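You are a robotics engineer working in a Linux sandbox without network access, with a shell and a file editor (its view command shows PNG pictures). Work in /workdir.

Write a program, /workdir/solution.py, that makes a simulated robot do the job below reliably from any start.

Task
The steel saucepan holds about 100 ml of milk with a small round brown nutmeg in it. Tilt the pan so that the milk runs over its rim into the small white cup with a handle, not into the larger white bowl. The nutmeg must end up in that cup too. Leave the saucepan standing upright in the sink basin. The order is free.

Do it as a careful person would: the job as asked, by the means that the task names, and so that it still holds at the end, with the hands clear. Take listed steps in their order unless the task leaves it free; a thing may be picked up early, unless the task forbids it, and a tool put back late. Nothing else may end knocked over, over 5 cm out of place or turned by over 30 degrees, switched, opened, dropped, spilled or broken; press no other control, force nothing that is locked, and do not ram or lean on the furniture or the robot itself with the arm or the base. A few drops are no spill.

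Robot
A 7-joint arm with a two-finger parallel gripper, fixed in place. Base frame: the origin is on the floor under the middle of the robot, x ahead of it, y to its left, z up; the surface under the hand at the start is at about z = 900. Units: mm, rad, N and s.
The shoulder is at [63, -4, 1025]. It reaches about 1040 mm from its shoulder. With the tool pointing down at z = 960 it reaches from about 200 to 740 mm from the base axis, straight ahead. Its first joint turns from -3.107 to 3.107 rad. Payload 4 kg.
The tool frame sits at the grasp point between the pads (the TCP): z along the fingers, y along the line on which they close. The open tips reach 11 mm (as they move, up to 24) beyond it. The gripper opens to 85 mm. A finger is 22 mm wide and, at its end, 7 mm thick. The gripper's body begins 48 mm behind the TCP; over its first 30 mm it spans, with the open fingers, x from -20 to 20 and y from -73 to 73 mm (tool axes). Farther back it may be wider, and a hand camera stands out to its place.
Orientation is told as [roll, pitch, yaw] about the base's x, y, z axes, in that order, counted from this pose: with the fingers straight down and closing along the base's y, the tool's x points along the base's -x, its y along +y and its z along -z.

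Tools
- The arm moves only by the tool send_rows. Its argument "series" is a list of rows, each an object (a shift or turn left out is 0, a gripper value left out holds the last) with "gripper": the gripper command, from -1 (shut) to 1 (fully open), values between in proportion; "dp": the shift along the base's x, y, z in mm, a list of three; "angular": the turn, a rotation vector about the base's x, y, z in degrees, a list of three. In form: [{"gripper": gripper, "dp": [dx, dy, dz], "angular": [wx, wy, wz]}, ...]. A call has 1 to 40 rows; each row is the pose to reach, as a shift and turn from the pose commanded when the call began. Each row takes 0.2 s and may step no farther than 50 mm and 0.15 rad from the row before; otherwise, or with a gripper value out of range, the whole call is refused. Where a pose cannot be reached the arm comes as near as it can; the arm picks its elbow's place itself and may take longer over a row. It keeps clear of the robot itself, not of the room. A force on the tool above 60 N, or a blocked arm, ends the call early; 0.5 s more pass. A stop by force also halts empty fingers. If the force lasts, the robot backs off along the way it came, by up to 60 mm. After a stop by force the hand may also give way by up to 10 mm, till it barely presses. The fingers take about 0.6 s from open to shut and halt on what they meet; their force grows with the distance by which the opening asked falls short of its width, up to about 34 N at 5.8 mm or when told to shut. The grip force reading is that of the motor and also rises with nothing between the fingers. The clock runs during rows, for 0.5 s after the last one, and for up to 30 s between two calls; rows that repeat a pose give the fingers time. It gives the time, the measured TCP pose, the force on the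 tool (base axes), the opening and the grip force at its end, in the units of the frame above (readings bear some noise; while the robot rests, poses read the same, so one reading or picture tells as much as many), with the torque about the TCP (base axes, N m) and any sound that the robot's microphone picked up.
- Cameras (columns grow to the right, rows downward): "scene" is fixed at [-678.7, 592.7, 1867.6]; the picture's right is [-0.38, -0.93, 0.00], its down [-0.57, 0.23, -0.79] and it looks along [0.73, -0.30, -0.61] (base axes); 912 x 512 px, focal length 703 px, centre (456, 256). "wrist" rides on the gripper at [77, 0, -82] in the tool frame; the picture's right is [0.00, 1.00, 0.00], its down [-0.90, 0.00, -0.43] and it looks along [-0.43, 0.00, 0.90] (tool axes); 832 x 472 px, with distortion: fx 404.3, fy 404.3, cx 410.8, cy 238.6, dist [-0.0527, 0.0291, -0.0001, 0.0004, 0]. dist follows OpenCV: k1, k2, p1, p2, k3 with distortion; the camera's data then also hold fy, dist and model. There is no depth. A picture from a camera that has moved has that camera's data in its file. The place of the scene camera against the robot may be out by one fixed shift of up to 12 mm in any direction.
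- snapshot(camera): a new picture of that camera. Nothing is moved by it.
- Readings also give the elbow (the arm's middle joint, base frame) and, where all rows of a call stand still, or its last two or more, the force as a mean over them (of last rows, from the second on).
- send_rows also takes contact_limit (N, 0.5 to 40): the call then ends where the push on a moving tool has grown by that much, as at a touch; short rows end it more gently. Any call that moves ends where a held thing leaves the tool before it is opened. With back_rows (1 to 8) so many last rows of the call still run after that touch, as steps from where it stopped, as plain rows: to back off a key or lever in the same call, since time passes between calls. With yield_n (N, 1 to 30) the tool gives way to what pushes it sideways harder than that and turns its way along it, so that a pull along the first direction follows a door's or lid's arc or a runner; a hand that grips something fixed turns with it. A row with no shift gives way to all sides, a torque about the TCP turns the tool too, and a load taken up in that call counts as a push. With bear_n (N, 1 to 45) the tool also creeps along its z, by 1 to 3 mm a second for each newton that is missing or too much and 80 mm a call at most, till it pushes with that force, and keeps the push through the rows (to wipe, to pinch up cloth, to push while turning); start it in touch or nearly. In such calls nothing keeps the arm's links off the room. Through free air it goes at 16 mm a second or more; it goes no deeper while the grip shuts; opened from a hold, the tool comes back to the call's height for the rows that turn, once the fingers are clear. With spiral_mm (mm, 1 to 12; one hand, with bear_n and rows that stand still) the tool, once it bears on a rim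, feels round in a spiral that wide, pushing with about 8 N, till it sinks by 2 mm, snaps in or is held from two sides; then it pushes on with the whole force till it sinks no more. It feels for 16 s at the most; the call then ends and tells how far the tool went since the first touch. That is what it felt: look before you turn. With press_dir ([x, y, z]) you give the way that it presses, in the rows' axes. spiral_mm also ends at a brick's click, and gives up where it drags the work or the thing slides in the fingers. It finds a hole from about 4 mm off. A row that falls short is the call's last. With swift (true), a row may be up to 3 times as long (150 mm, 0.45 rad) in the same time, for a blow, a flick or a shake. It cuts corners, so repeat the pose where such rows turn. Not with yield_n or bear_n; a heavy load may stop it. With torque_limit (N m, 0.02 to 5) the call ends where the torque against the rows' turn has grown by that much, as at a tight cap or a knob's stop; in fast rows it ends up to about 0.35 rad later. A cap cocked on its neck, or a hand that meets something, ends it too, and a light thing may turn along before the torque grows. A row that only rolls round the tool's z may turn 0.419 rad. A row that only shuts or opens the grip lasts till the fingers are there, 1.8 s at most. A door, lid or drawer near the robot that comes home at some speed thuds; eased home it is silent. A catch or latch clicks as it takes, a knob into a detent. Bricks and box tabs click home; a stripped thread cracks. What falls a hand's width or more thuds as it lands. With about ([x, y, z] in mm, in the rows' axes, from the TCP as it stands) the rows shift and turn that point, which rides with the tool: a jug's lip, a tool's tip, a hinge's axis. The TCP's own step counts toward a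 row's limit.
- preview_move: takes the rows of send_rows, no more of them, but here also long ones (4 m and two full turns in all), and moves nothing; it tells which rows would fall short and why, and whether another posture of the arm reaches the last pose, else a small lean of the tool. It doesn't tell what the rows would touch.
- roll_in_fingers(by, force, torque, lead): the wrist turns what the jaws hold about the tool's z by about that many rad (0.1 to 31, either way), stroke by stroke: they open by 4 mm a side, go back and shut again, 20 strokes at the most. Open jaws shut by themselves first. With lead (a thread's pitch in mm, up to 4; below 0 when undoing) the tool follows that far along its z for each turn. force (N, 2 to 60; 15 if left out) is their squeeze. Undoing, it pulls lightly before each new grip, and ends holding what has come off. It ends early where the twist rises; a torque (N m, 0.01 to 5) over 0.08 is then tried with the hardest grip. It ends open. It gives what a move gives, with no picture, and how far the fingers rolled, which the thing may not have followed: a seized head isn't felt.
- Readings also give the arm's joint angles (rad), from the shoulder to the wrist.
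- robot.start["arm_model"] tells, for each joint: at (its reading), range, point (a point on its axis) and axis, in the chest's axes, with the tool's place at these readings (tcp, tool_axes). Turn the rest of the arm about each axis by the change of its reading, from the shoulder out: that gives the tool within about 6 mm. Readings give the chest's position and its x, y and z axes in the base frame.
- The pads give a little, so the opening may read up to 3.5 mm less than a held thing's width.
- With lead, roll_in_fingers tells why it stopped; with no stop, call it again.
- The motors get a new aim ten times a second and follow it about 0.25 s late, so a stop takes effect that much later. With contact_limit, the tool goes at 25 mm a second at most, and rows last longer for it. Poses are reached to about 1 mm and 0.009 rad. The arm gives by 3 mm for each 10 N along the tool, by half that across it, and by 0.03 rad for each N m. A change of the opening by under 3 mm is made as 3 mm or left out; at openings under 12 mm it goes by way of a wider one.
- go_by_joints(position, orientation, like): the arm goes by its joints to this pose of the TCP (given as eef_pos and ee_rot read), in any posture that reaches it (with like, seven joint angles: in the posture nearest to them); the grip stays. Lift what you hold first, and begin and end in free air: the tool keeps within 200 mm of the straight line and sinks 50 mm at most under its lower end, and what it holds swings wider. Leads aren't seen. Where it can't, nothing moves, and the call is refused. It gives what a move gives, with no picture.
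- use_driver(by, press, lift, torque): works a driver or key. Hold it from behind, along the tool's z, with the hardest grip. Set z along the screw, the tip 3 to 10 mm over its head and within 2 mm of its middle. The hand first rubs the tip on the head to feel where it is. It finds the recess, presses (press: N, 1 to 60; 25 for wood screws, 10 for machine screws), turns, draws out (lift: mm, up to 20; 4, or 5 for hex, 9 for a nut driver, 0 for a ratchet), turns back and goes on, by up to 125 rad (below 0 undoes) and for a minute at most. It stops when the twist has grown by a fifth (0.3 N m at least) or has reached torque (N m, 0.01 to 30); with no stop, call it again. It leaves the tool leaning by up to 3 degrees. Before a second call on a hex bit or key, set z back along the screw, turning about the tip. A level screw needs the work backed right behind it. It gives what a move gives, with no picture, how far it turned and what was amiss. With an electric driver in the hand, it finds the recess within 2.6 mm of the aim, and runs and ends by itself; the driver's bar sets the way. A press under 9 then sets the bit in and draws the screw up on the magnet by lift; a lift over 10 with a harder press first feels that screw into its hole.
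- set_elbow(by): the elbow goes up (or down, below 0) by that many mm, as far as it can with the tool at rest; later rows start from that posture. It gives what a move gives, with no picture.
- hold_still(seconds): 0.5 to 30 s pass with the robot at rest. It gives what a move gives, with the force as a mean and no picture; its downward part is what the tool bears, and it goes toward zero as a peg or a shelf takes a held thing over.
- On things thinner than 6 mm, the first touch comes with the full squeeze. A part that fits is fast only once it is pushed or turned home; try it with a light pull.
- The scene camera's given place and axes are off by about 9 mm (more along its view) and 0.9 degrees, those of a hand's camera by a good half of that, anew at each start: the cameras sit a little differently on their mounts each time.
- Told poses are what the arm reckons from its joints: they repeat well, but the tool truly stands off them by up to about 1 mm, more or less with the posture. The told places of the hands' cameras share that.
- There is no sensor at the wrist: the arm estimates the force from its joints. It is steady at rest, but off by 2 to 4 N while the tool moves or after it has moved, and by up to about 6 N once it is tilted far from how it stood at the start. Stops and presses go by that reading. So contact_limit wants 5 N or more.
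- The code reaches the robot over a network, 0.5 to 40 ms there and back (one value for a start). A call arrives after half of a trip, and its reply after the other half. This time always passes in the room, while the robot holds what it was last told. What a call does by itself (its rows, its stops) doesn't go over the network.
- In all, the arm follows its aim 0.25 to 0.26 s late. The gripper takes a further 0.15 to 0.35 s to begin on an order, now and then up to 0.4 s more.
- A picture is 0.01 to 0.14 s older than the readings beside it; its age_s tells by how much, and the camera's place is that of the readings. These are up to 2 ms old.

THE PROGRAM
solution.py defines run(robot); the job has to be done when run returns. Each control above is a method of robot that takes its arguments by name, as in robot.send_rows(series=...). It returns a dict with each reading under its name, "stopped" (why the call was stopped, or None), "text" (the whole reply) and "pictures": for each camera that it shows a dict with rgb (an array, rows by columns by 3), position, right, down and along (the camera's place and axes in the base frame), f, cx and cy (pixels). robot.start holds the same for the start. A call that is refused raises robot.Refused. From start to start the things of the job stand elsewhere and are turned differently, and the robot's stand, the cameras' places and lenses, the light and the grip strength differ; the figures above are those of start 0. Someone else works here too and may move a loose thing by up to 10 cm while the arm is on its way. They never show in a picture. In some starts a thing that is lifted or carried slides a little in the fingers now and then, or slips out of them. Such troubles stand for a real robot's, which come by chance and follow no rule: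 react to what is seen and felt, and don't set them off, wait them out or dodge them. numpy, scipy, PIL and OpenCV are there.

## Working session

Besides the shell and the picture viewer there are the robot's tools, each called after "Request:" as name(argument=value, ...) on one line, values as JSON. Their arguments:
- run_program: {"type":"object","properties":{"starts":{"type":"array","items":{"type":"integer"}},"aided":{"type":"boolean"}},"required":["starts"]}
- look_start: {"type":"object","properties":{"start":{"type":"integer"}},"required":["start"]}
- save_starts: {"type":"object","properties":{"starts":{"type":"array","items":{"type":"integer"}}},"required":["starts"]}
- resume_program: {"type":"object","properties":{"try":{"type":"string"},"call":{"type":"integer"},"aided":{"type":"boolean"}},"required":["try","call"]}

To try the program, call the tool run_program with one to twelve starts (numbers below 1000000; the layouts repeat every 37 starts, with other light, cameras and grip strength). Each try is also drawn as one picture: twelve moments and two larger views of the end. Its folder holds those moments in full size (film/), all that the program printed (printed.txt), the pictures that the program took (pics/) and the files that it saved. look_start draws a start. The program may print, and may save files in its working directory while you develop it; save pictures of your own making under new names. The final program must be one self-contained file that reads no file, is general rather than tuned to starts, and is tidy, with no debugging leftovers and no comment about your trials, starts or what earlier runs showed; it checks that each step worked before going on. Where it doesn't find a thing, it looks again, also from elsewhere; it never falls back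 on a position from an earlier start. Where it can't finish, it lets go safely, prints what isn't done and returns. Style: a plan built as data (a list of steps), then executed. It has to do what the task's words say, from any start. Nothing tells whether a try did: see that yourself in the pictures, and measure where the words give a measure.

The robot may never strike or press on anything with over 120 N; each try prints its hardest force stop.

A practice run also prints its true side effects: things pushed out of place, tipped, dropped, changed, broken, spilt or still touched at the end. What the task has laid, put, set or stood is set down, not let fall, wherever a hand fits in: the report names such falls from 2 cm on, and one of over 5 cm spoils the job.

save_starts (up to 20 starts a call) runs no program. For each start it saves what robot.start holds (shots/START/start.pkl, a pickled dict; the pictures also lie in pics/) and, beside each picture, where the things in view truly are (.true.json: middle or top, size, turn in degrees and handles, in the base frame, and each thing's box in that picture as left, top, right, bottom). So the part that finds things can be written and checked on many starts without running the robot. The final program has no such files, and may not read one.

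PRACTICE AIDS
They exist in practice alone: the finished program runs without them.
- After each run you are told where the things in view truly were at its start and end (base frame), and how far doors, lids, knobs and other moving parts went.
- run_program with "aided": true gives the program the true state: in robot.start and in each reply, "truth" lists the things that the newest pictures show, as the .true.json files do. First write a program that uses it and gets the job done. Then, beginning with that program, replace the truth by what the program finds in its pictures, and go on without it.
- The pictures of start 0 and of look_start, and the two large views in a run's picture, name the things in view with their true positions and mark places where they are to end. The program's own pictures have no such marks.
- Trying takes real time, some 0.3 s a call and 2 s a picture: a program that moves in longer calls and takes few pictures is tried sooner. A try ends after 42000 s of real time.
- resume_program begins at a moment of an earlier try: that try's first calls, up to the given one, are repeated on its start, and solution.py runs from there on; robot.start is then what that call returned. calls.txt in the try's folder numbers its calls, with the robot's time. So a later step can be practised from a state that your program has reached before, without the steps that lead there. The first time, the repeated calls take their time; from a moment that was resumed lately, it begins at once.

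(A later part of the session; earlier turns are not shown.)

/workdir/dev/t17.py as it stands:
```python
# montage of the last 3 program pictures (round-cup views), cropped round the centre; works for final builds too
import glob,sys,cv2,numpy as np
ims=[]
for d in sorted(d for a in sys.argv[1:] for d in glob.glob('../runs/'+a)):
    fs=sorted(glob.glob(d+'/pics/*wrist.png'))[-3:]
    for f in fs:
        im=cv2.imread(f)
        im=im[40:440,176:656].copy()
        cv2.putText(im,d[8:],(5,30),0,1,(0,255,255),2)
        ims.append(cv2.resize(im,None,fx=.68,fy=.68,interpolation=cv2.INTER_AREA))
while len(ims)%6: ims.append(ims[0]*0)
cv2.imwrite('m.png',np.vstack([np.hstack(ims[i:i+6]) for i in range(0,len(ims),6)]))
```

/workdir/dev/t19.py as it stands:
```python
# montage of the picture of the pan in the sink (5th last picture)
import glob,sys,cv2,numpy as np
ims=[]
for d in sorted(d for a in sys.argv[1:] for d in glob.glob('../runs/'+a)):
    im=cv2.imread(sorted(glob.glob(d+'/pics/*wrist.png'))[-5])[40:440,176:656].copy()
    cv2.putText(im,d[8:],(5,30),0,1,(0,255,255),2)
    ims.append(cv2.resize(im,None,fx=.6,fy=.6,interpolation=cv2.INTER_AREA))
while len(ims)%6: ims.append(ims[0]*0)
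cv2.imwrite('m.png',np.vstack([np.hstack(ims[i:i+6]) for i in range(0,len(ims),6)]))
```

Request:
run_program(starts=[234,235,236,237,238,239,240,241,242,243,244,245])

```text
start 234: the program ran to its end; ended at 282 s after 184 calls; force stops 0; side effects: none; picture: runs/047_start234/film.png
truly, at the start (base frame, mm): saucepan middle [400.0, 180.0, 940.0], turned 180.0 degrees; cup middle [487.0, -25.0, 935.0], turned -131.0 degrees; sink bowl inside top [540.0, 540.0, 732.0], turned -90.0 degrees; nutmeg middle [472.0, 180.0, 913.0], turned -90.0 degrees; pink cloth middle [302.0, 579.0, 908.0], its own corners [[272.0, 760.0, 903.0], [275.0, 402.0, 903.0], [275.0, 401.0, 909.0], [274.0, 754.0, 909.0]], 60% lying open
truly, at the end (base frame, mm): saucepan middle [516.0, 536.0, 772.0], turned -111.0 degrees; cup middle [487.0, -25.0, 935.0], turned -131.0 degrees; sink bowl inside top [540.0, 540.0, 732.0], turned -90.0 degrees; soap dispenser pump middle [640.0, 40.0, 1058.0], slid to -0.0 (shut 0.0, open 13.0); soap dispenser middle [640.0, 30.0, 968.0], turned -90.0 degrees; lid middle [700.0, 140.0, 984.0], turned -90.0 degrees; honey jar middle [700.0, 140.0, 944.0], turned -90.0 degrees; sponge middle [700.0, 250.0, 916.0]
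truly, parts that move: soap dispenser pump slides from 0 (shut) to 13 (open) mm: -0 at the start, -0 to -0 on the way, -0 at the end; tap spout turns from 0 (shut) to 60 (open) degrees: 0 at the start, 0 to 0 on the way, 0 at the end; tap lever turns from 0 (shut) to 40 (open) degrees: 0 at the start, 0 to 0 on the way, 0 at the end; hob power key slides from 0 (shut) to 2 (open) mm: -0 at the start, -0 to -0 on the way, -0 at the end
Could not check the place of the cup: the pan slipped out of the fingers.
Done: the milk and the nutmeg are poured, and the pan stands in the sink.

start 235: the program ran to its end; ended at 295 s after 190 calls; force stops 0; side effects: none; picture: runs/047_start235/film.png
truly, at the start (base frame, mm): saucepan middle [350.0, 180.0, 940.0], turned 180.0 degrees; cup middle [441.0, -15.0, 935.0], turned 53.0 degrees; sink bowl inside top [490.0, 540.0, 732.0], turned -90.0 degrees; nutmeg middle [422.0, 180.0, 913.0], turned -90.0 degrees; soap dispenser pump middle [590.0, 40.0, 1058.0], slid to -0.0 (shut 0.0, open 13.0); soap dispenser middle [590.0, 30.0, 968.0], turned -90.0 degrees; lid middle [650.0, 140.0, 984.0], turned -90.0 degrees; bowl middle [550.0, -221.0, 949.0], turned -90.0 degrees; honey jar middle [650.0, 140.0, 944.0], turned -90.0 degrees; glass middle [535.0, -320.0, 964.0], turned -90.0 degrees; sponge middle [650.0, 250.0, 916.0]
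truly, at the end (base frame, mm): saucepan middle [471.0, 535.0, 772.0], turned -109.0 degrees; cup middle [441.0, -15.0, 935.0], turned 53.0 degrees; sink bowl inside top [490.0, 540.0, 732.0], turned -90.0 degrees; soap dispenser pump middle [590.0, 40.0, 1058.0], slid to -0.0 (shut 0.0, open 13.0); soap dispenser middle [590.0, 30.0, 968.0], turned -90.0 degrees; lid middle [650.0, 140.0, 984.0], turned -90.0 degrees; honey jar middle [650.0, 140.0, 944.0], turned -90.0 degrees; sponge middle [650.0, 250.0, 916.0]
truly, parts that move: soap dispenser pump slides from 0 (shut) to 13 (open) mm: -0 at the start, -0 to -0 on the way, -0 at the end; tap spout turns from 0 (shut) to 60 (open) degrees: 0 at the start, 0 to 0 on the way, 0 at the end; tap lever turns from 0 (shut) to 40 (open) degrees: 0 at the start, 0 to 0 on the way, 0 at the end; hob power key slides from 0 (shut) to 2 (open) mm: -0 at the start, -0 to -0 on the way, -0 at the end
Could not lift the pan: the pan has slid far in the fingers.
Done: the milk and the nutmeg are poured, and the pan stands in the sink.

start 236: the program ran to its end; ended at 200 s after 122 calls; force stops 0; side effects: none; picture: runs/047_start236/film.png
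truly, at the start (base frame, mm): saucepan middle [400.0, 130.0, 940.0], turned 180.0 degrees; cup middle [369.0, -28.0, 935.0], turned -138.0 degrees; sink bowl inside top [540.0, 490.0, 732.0], turned -90.0 degrees; nutmeg middle [471.0, 130.0, 913.0], turned -90.0 degrees; soap dispenser pump middle [640.0, -10.0, 1058.0], slid to -0.0 (shut 0.0, open 13.0); lid middle [700.0, 90.0, 984.0], turned -90.0 degrees; soap dispenser middle [640.0, -20.0, 968.0], turned -90.0 degrees; honey jar middle [700.0, 90.0, 944.0], turned -90.0 degrees; sponge middle [700.0, 200.0, 916.0]; tap spout middle [697.0, 490.0, 1174.0], turned to 0.0 degrees (shut 0.0, open 60.0)
truly, at the end (base frame, mm): saucepan middle [522.0, 487.0, 772.0], turned -109.0 degrees; cup middle [369.0, -28.0, 935.0], turned -138.0 degrees; sink bowl inside top [540.0, 490.0, 732.0], turned -90.0 degrees; soap dispenser pump middle [640.0, -10.0, 1058.0], slid to -0.0 (shut 0.0, open 13.0); soap dispenser middle [640.0, -20.0, 968.0], turned -90.0 degrees; lid middle [700.0, 90.0, 984.0], turned -90.0 degrees; honey jar middle [700.0, 90.0, 944.0], turned -90.0 degrees; cutlery drawer middle [473.0, -84.0, 767.0], slid to 0.0 (shut 0.0, open 343.0)
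truly, parts that move: soap dispenser pump slides from 0 (shut) to 13 (open) mm: -0 at the start, -0 to -0 on the way, -0 at the end; tap spout turns from 0 (shut) to 60 (open) degrees: 0 at the start, 0 to 0 on the way, 0 at the end; cutlery drawer slides from 0 (shut) to 343 (open) mm: 0 at the start, 0 to 0 on the way, 0 at the end; tap lever turns from 0 (shut) to 40 (open) degrees: 0 at the start, 0 to 0 on the way, 0 at the end; hob power key slides from 0 (shut) to 2 (open) mm: -0 at the start, -0 to -0 on the way, -0 at the end; hob minus key slides from 0 (shut) to 2 (open) mm: -0 at the start, -0 to -0 on the way, -0 at the end; left sink door turns from 0 (shut) to 100 (open) degrees: 0 at the start, 0 to 0 on the way, 0 at the end; right sink door turns from 0 (shut) to 100 (open) degrees: 0 at the start, 0 to 0 on the way, 0 at the end
Done: the milk and the nutmeg are poured, and the pan stands in the sink.

start 237: the program ran to its end; ended at 198 s after 121 calls; force stops 0; side effects: none; picture: runs/047_start237/film.png
truly, at the start (base frame, mm): saucepan middle [350.0, 180.0, 940.0], turned 180.0 degrees; cup middle [462.0, -19.0, 935.0], turned 179.0 degrees; sink bowl inside top [490.0, 540.0, 732.0], turned -90.0 degrees; nutmeg middle [422.0, 180.0, 913.0], turned -90.0 degrees; pink cloth middle [252.0, 579.0, 908.0], its own corners [[222.0, 760.0, 903.0], [225.0, 402.0, 903.0], [225.0, 401.0, 909.0], [224.0, 754.0, 909.0]], 60% lying open
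truly, at the end (base frame, mm): saucepan middle [469.0, 538.0, 772.0], turned -110.0 degrees; cup middle [462.0, -19.0, 935.0], turned 179.0 degrees; sink bowl inside top [490.0, 540.0, 732.0], turned -90.0 degrees; soap dispenser pump middle [590.0, 40.0, 1058.0], slid to -0.0 (shut 0.0, open 13.0); soap dispenser middle [590.0, 30.0, 969.0], turned -90.0 degrees; lid middle [650.0, 140.0, 984.0], turned -90.0 degrees; honey jar middle [650.0, 140.0, 944.0], turned -90.0 degrees; sponge middle [650.0, 250.0, 916.0]; bowl middle [550.0, -221.0, 949.0], turned -90.0 degrees
truly, parts that move: soap dispenser pump slides from 0 (shut) to 13 (open) mm: -0 at the start, -0 to -0 on the way, -0 at the end; tap spout turns from 0 (shut) to 60 (open) degrees: 0 at the start, 0 to 0 on the way, 0 at the end; tap lever turns from 0 (shut) to 40 (open) degrees: 0 at the start, 0 to 0 on the way, 0 at the end
Done: the milk and the nutmeg are poured, and the pan stands in the sink.

start 238: the program ran to its end; ended at 199 s after 119 calls; force stops 0; side effects: none; picture: runs/047_start238/film.png
truly, at the start (base frame, mm): saucepan middle [300.0, 180.0, 940.0], turned 180.0 degrees; cup middle [416.0, -70.0, 935.0], turned -162.0 degrees; sink bowl inside top [440.0, 540.0, 732.0], turned -90.0 degrees; nutmeg middle [372.0, 180.0, 913.0], turned -90.0 degrees; soap dispenser pump middle [540.0, 40.0, 1058.0], slid to -0.0 (shut 0.0, open 13.0); bowl middle [500.0, -221.0, 949.0], turned -90.0 degrees; soap dispenser middle [540.0, 30.0, 968.0], turned -90.0 degrees; glass middle [485.0, -320.0, 964.0], turned -90.0 degrees; lid middle [600.0, 140.0, 984.0], turned -90.0 degrees; draining tray middle [560.0, -305.0, 917.0], turned -90.0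 degrees; glass middle [485.0, -405.0, 964.0], turned -90.0 degrees; glass middle [615.0, -320.0, 964.0], turned -90.0 degrees; honey jar middle [600.0, 140.0, 944.0], turned -90.0 degrees; cutlery drawer middle [373.0, -34.0, 767.0], slid to 0.0 (shut 0.0, open 343.0)
truly, at the end (base frame, mm): saucepan middle [423.0, 541.0, 772.0], turned -110.0 degrees; cup middle [416.0, -70.0, 935.0], turned -162.0 degrees; soap dispenser pump middle [540.0, 40.0, 1058.0], slid to -0.0 (shut 0.0, open 13.0); soap dispenser middle [540.0, 30.0, 968.0], turned -90.0 degrees; lid middle [600.0, 140.0, 984.0], turned -90.0 degrees; honey jar middle [600.0, 140.0, 944.0], turned -90.0 degrees; bowl middle [500.0, -221.0, 949.0], turned -90.0 degrees; cutlery drawer middle [373.0, -34.0, 767.0], slid to 0.0 (shut 0.0, open 343.0); sponge middle [600.0, 250.0, 916.0]; glass middle [485.0, -320.0, 964.0], turned -90.0 degrees; draining tray middle [560.0, -305.0, 917.0], turned -90.0 degrees
truly, parts that move: soap dispenser pump slides from 0 (shut) to 13 (open) mm: -0 at the start, -0 to -0 on the way, -0 at the end; cutlery drawer slides from 0 (shut) to 343 (open) mm: 0 at the start, 0 to 0 on the way, 0 at the end; tap spout turns from 0 (shut) to 60 (open) degrees: 0 at the start, 0 to 0 on the way, 0 at the end; tap lever turns from 0 (shut) to 40 (open) degrees: 0 at the start, 0 to 0 on the way, 0 at the end; hob plus key slides from 0 (shut) to 2 (open) mm: -0 at the start, -0 to -0 on the way, -0 at the end; second drawer slides from 0 (shut) to 343 (open) mm: 0 at the start, 0 to 0 on the way, 0 at the end; paper roll turns from 0 (shut) to 360 (open) degrees: 0 at the start, 0 to 0 on the way, 0 at the end; right sink door turns from 0 (shut) to 100 (open) degrees: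 0 at the start, 0 to 0 on the way, 0 at the end
Done: the milk and the nutmeg are poured, and the pan stands in the sink.

start 239: the program ran to its end; ended at 193 s after 118 calls; force stops 0; side effects: none; picture: runs/047_start239/film.png
truly, at the start (base frame, mm): saucepan middle [350.0, 180.0, 940.0], turned 180.0 degrees; cup middle [357.0, -19.0, 935.0], turned -77.0 degrees; sink bowl inside top [490.0, 540.0, 732.0], turned -90.0 degrees; nutmeg middle [422.0, 180.0, 913.0], turned -90.0 degrees; soap dispenser pump middle [590.0, 40.0, 1058.0], slid to -0.0 (shut 0.0, open 13.0); lid middle [650.0, 140.0, 984.0], turned -90.0 degrees
truly, at the end (base frame, mm): saucepan middle [473.0, 534.0, 772.0], turned -111.0 degrees; cup middle [357.0, -19.0, 935.0], turned -77.0 degrees; sink bowl inside top [490.0, 540.0, 732.0], turned -90.0 degrees; soap dispenser pump middle [590.0, 40.0, 1058.0], slid to -0.0 (shut 0.0, open 13.0); soap dispenser middle [590.0, 30.0, 968.0], turned -90.0 degrees; lid middle [650.0, 140.0, 984.0], turned -90.0 degrees; honey jar middle [650.0, 140.0, 944.0], turned -90.0 degrees; sponge middle [650.0, 250.0, 916.0]
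truly, parts that move: soap dispenser pump slides from 0 (shut) to 13 (open) mm: -0 at the start, -0 to -0 on the way, -0 at the end; tap spout turns from 0 (shut) to 60 (open) degrees: 0 at the start, 0 to 0 on the way, 0 at the end; tap lever turns from 0 (shut) to 40 (open) degrees: 0 at the start, 0 to 0 on the way, 0 at the end; hob power key slides from 0 (shut) to 2 (open) mm: -0 at the start, -0 to -0 on the way, -0 at the end; hob minus key slides from 0 (shut) to 2 (open) mm: -0 at the start, -0 to -0 on the way, -0 at the end; hob plus key slides from 0 (shut) to 2 (open) mm: -0 at the start, -0 to -0 on the way, -0 at the end
Done: the milk and the nutmeg are poured, and the pan stands in the sink.

start 240: the program ran to its end; ended at 201 s after 121 calls; force stops 0; side effects: none; picture: runs/047_start240/film.png
truly, at the start (base frame, mm): saucepan middle [400.0, 180.0, 940.0], turned -180.0 degrees; cup middle [449.0, -17.0, 935.0], turned -4.0 degrees; sink bowl inside top [540.0, 540.0, 732.0], turned -90.0 degrees; nutmeg middle [471.0, 180.0, 913.0], turned -90.0 degrees
truly, at the end (base frame, mm): saucepan middle [518.0, 536.0, 772.0], turned -111.0 degrees; cup middle [449.0, -17.0, 935.0], turned -4.0 degrees; sink bowl inside top [540.0, 540.0, 732.0], turned -90.0 degrees; soap dispenser pump middle [640.0, 40.0, 1058.0], slid to -0.0 (shut 0.0, open 13.0); soap dispenser middle [640.0, 30.0, 968.0], turned -90.0 degrees; lid middle [700.0, 140.0, 984.0], turned -90.0 degrees; honey jar middle [700.0, 140.0, 944.0], turned -90.0 degrees; sponge middle [700.0, 250.0, 916.0]
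truly, parts that move: soap dispenser pump slides from 0 (shut) to 13 (open) mm: -0 at the start, -0 to -0 on the way, -0 at the end; tap spout turns from 0 (shut) to 60 (open) degrees: 0 at the start, 0 to 0 on the way, 0 at the end; tap lever turns from 0 (shut) to 40 (open) degrees: 0 at the start, 0 to 0 on the way, 0 at the end; hob power key slides from 0 (shut) to 2 (open) mm: -0 at the start, -0 to -0 on the way, -0 at the end; hob minus key slides from 0 (shut) to 2 (open) mm: -0 at the start, -0 to -0 on the way, -0 at the end; paper roll turns from 0 (shut) to 360 (open) degrees: 0 at the start, 0 to 0 on the way, 0 at the end
Done: the milk and the nutmeg are poured, and the pan stands in the sink.

start 241: the program ran to its end; ended at 207 s after 121 calls; force stops 0; side effects: none; picture: runs/047_start241/film.png
truly, at the start (base frame, mm): saucepan middle [300.0, 180.0, 940.0], turned 180.0 degrees; cup middle [435.0, -61.0, 935.0], turned -171.0 degrees; sink bowl inside top [440.0, 540.0, 732.0], turned -90.0 degrees; nutmeg middle [372.0, 180.0, 913.0], turned -90.0 degrees; pink cloth middle [202.0, 579.0, 908.0], its own corners [[172.0, 760.0, 903.0], [175.0, 402.0, 903.0], [175.0, 401.0, 909.0], [174.0, 754.0, 909.0]], 60% lying open
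truly, at the end (base frame, mm): saucepan middle [425.0, 533.0, 772.0], turned -109.0 degrees; cup middle [435.0, -61.0, 935.0], turned -171.0 degrees; sink bowl inside top [440.0, 540.0, 732.0], turned -90.0 degrees; soap dispenser pump middle [540.0, 40.0, 1058.0], slid to -0.0 (shut 0.0, open 13.0); soap dispenser middle [540.0, 30.0, 968.0], turned -90.0 degrees; lid middle [600.0, 140.0, 984.0], turned -90.0 degrees; honey jar middle [600.0, 140.0, 944.0], turned -90.0 degrees; bowl middle [500.0, -221.0, 949.0], turned -90.0 degrees; sponge middle [600.0, 250.0, 916.0]; draining tray middle [560.0, -305.0, 917.0], turned -90.0 degrees
truly, parts that move: soap dispenser pump slides from 0 (shut) to 13 (open) mm: -0 at the start, -0 to -0 on the way, -0 at the end; hob power key slides from 0 (shut) to 2 (open) mm: -0 at the start, -0 to -0 on the way, -0 at the end; tap spout turns from 0 (shut) to 60 (open) degrees: 0 at the start, 0 to 0 on the way, 0 at the end; tap lever turns from 0 (shut) to 40 (open) degrees: 0 at the start, 0 to 0 on the way, 0 at the end
Done: the milk and the nutmeg are poured, and the pan stands in the sink.

start 242: the program ran to its end; ended at 214 s after 126 calls; force stops 0; side effects: none; picture: runs/047_start242/film.png
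truly, at the start (base frame, mm): saucepan middle [350.0, 130.0, 940.0], turned 180.0 degrees; cup middle [346.0, -127.0, 935.0], turned -116.0 degrees; sink bowl inside top [490.0, 490.0, 732.0], turned -90.0 degrees; nutmeg middle [421.0, 130.0, 913.0], turned -90.0 degrees; soap dispenser pump middle [590.0, -10.0, 1058.0], slid to -0.0 (shut 0.0, open 13.0); bowl middle [550.0, -271.0, 949.0], turned -90.0 degrees; glass middle [535.0, -370.0, 964.0], turned -90.0 degrees; soap dispenser middle [590.0, -20.0, 968.0], turned -90.0 degrees; glass middle [535.0, -455.0, 964.0], turned -90.0 degrees; draining tray middle [610.0, -355.0, 917.0], turned -90.0 degrees; glass middle [665.0, -370.0, 964.0], turned -90.0 degrees
truly, at the end (base frame, mm): saucepan middle [468.0, 477.0, 772.0], turned -111.0 degrees; cup middle [346.0, -127.0, 935.0], turned -116.0 degrees; soap dispenser pump middle [590.0, -10.0, 1058.0], slid to -0.0 (shut 0.0, open 13.0); soap dispenser middle [590.0, -20.0, 968.0], turned -90.0 degrees; lid middle [650.0, 90.0, 984.0], turned -90.0 degrees; bowl middle [550.0, -271.0, 949.0], turned -90.0 degrees; honey jar middle [650.0, 90.0, 944.0], turned -90.0 degrees
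truly, parts that move: soap dispenser pump slides from 0 (shut) to 13 (open) mm: -0 at the start, -0 to -0 on the way, -0 at the end; tap spout turns from 0 (shut) to 60 (open) degrees: 0 at the start, 0 to 0 on the way, 0 at the end; tap lever turns from 0 (shut) to 40 (open) degrees: 0 at the start, 0 to 0 on the way, 0 at the end; paper roll turns from 0 (shut) to 360 (open) degrees: 0 at the start, 0 to 0 on the way, 0 at the end; hob power key slides from 0 (shut) to 2 (open) mm: -0 at the start, -0 to -0 on the way, -0 at the end; hob one zone key slides from 0 (shut) to 2 (open) mm: -0 at the start, -0 to -0 on the way, -0 at the end; hob minus key slides from 0 (shut) to 2 (open) mm: -0 at the start, -0 to -0 on the way, -0 at the end
Done: the milk and the nutmeg are poured, and the pan stands in the sink.

start 243: the program ran to its end; ended at 203 s after 121 calls; force stops 0; side effects: none; picture: runs/047_start243/film.png
truly, at the start (base frame, mm): saucepan middle [350.0, 180.0, 940.0], turned 180.0 degrees; cup middle [491.0, 41.0, 935.0], turned -12.0 degrees; sink bowl inside top [490.0, 540.0, 732.0], turned -90.0 degrees; nutmeg middle [422.0, 180.0, 913.0], turned -90.0 degrees; soap dispenser pump middle [590.0, 40.0, 1058.0], slid to -0.0 (shut 0.0, open 13.0); bowl middle [550.0, -221.0, 949.0], turned -90.0 degrees; soap dispenser middle [590.0, 30.0, 968.0], turned -90.0 degrees; glass middle [535.0, -320.0, 964.0], turned -90.0 degrees; lid middle [650.0, 140.0, 984.0], turned -90.0 degrees; glass middle [535.0, -405.0, 964.0], turned -90.0 degrees; draining tray middle [610.0, -305.0, 917.0], turned -90.0 degrees; honey jar middle [650.0, 140.0, 944.0], turned -90.0 degrees
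truly, at the end (base frame, mm): saucepan middle [472.0, 534.0, 772.0], turned -109.0 degrees; cup middle [491.0, 41.0, 935.0], turned -12.0 degrees; sink bowl inside top [490.0, 540.0, 732.0], turned -90.0 degrees; soap dispenser pump middle [590.0, 40.0, 1058.0], slid to -0.0 (shut 0.0, open 13.0); lid middle [650.0, 140.0, 984.0], turned -90.0 degrees; soap dispenser middle [590.0, 30.0, 968.0], turned -90.0 degrees; honey jar middle [650.0, 140.0, 944.0], turned -90.0 degrees; sponge middle [650.0, 250.0, 916.0]; bowl middle [550.0, -221.0, 949.0], turned -90.0 degrees
truly, parts that move: soap dispenser pump slides from 0 (shut) to 13 (open) mm: -0 at the start, -0 to -0 on the way, -0 at the end; tap spout turns from 0 (shut) to 60 (open) degrees: 0 at the start, 0 to 0 on the way, 0 at the end; tap lever turns from 0 (shut) to 40 (open) degrees: 0 at the start, 0 to 0 on the way, 0 at the end
Done: the milk and the nutmeg are poured, and the pan stands in the sink.

start 244: the program ran to its end; ended at 204 s after 123 calls; force stops 0; side effects: none; picture: runs/047_start244/film.png
truly, at the start (base frame, mm): saucepan middle [350.0, 180.0, 940.0], turned 180.0 degrees; cup middle [440.0, 3.0, 935.0], turned 13.0 degrees; sink bowl inside top [490.0, 540.0, 732.0], turned -90.0 degrees; nutmeg middle [422.0, 180.0, 913.0], turned -90.0 degrees; pink cloth middle [252.0, 579.0, 908.0], its own corners [[222.0, 760.0, 903.0], [225.0, 402.0, 903.0], [225.0, 401.0, 909.0], [224.0, 754.0, 909.0]], 60% lying open
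truly, at the end (base frame, mm): saucepan middle [471.0, 537.0, 772.0], turned -109.0 degrees; cup middle [440.0, 3.0, 935.0], turned 13.0 degrees; sink bowl inside top [490.0, 540.0, 732.0], turned -90.0 degrees; soap dispenser pump middle [590.0, 40.0, 1058.0], slid to -0.0 (shut 0.0, open 13.0); soap dispenser middle [590.0, 30.0, 968.0], turned -90.0 degrees; lid middle [650.0, 140.0, 984.0], turned -90.0 degrees; honey jar middle [650.0, 140.0, 944.0], turned -90.0 degrees; sponge middle [650.0, 250.0, 916.0]; bowl middle [550.0, -221.0, 949.0], turned -90.0 degrees
truly, parts that move: soap dispenser pump slides from 0 (shut) to 13 (open) mm: -0 at the start, -0 to -0 on the way, -0 at the end; tap spout turns from 0 (shut) to 60 (open) degrees: 0 at the start, 0 to 0 on the way, 0 at the end; hob power key slides from 0 (shut) to 2 (open) mm: -0 at the start, -0 to -0 on the way, -0 at the end; hob minus key slides from 0 (shut) to 2 (open) mm: -0 at the start, -0 to -0 on the way, -0 at the end; tap lever turns from 0 (shut) to 40 (open) degrees: 0 at the start, 0 to 0 on the way, 0 at the end
Done: the milk and the nutmeg are poured, and the pan stands in the sink.

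start 245: the program ran to its end; ended at 199 s after 119 calls; force stops 0; side effects: none; picture: runs/047_start245/film.png
truly, at the start (base frame, mm): saucepan middle [350.0, 180.0, 940.0], turned 180.0 degrees; cup middle [404.0, -83.0, 935.0], turned 140.0 degrees; sink bowl inside top [490.0, 540.0, 732.0], turned -90.0 degrees; nutmeg middle [422.0, 180.0, 913.0], turned -90.0 degrees; soap dispenser pump middle [590.0, 40.0, 1058.0], slid to -0.0 (shut 0.0, open 13.0); lid middle [650.0, 140.0, 984.0], turned -90.0 degrees; tap spout middle [647.0, 540.0, 1174.0], turned to 0.0 degrees (shut 0.0, open 60.0); sponge middle [650.0, 250.0, 916.0]; honey jar middle [650.0, 140.0, 944.0], turned -90.0 degrees; soap dispenser middle [590.0, 30.0, 968.0], turned -90.0 degrees; pink cloth middle [252.0, 579.0, 908.0], its own corners [[222.0, 760.0, 903.0], [225.0, 402.0, 903.0], [225.0, 401.0, 909.0], [224.0, 754.0, 909.0]], 60% lying open
truly, at the end (base frame, mm): saucepan middle [470.0, 537.0, 772.0], turned -110.0 degrees; cup middle [404.0, -83.0, 935.0], turned 140.0 degrees; sink bowl inside top [490.0, 540.0, 732.0], turned -90.0 degrees; soap dispenser pump middle [590.0, 40.0, 1058.0], slid to -0.0 (shut 0.0, open 13.0); soap dispenser middle [590.0, 30.0, 968.0], turned -90.0 degrees; lid middle [650.0, 140.0, 984.0], turned -90.0 degrees; bowl middle [550.0, -221.0, 949.0], turned -90.0 degrees; honey jar middle [650.0, 140.0, 944.0], turned -90.0 degrees; sponge middle [650.0, 250.0, 916.0]
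truly, parts that move: soap dispenser pump slides from 0 (shut) to 13 (open) mm: -0 at the start, -0 to -0 on the way, -0 at the end; tap spout turns from 0 (shut) to 60 (open) degrees: 0 at the start, 0 to 0 on the way, 0 at the end; tap lever turns from 0 (shut) to 40 (open) degrees: 0 at the start, 0 to 0 on the way, 0 at the end; hob power key slides from 0 (shut) to 2 (open) mm: -0 at the start, -0 to -0 on the way, -0 at the end; hob minus key slides from 0 (shut) to 2 (open) mm: -0 at the start, -0 to -0 on the way, -0 at the end; paper roll turns from 0 (shut) to 360 (open) degrees: 0 at the start, 0 to 0 on the way, 0 at the end
Done: the milk and the nutmeg are poured, and the pan stands in the sink.
```

```bash
cd /workdir/dev; python3 t17.py '047*' && cp m.png m17.png && python3 t19.py '047*' && cp m.png m19.png
```

```text
(no output)
```

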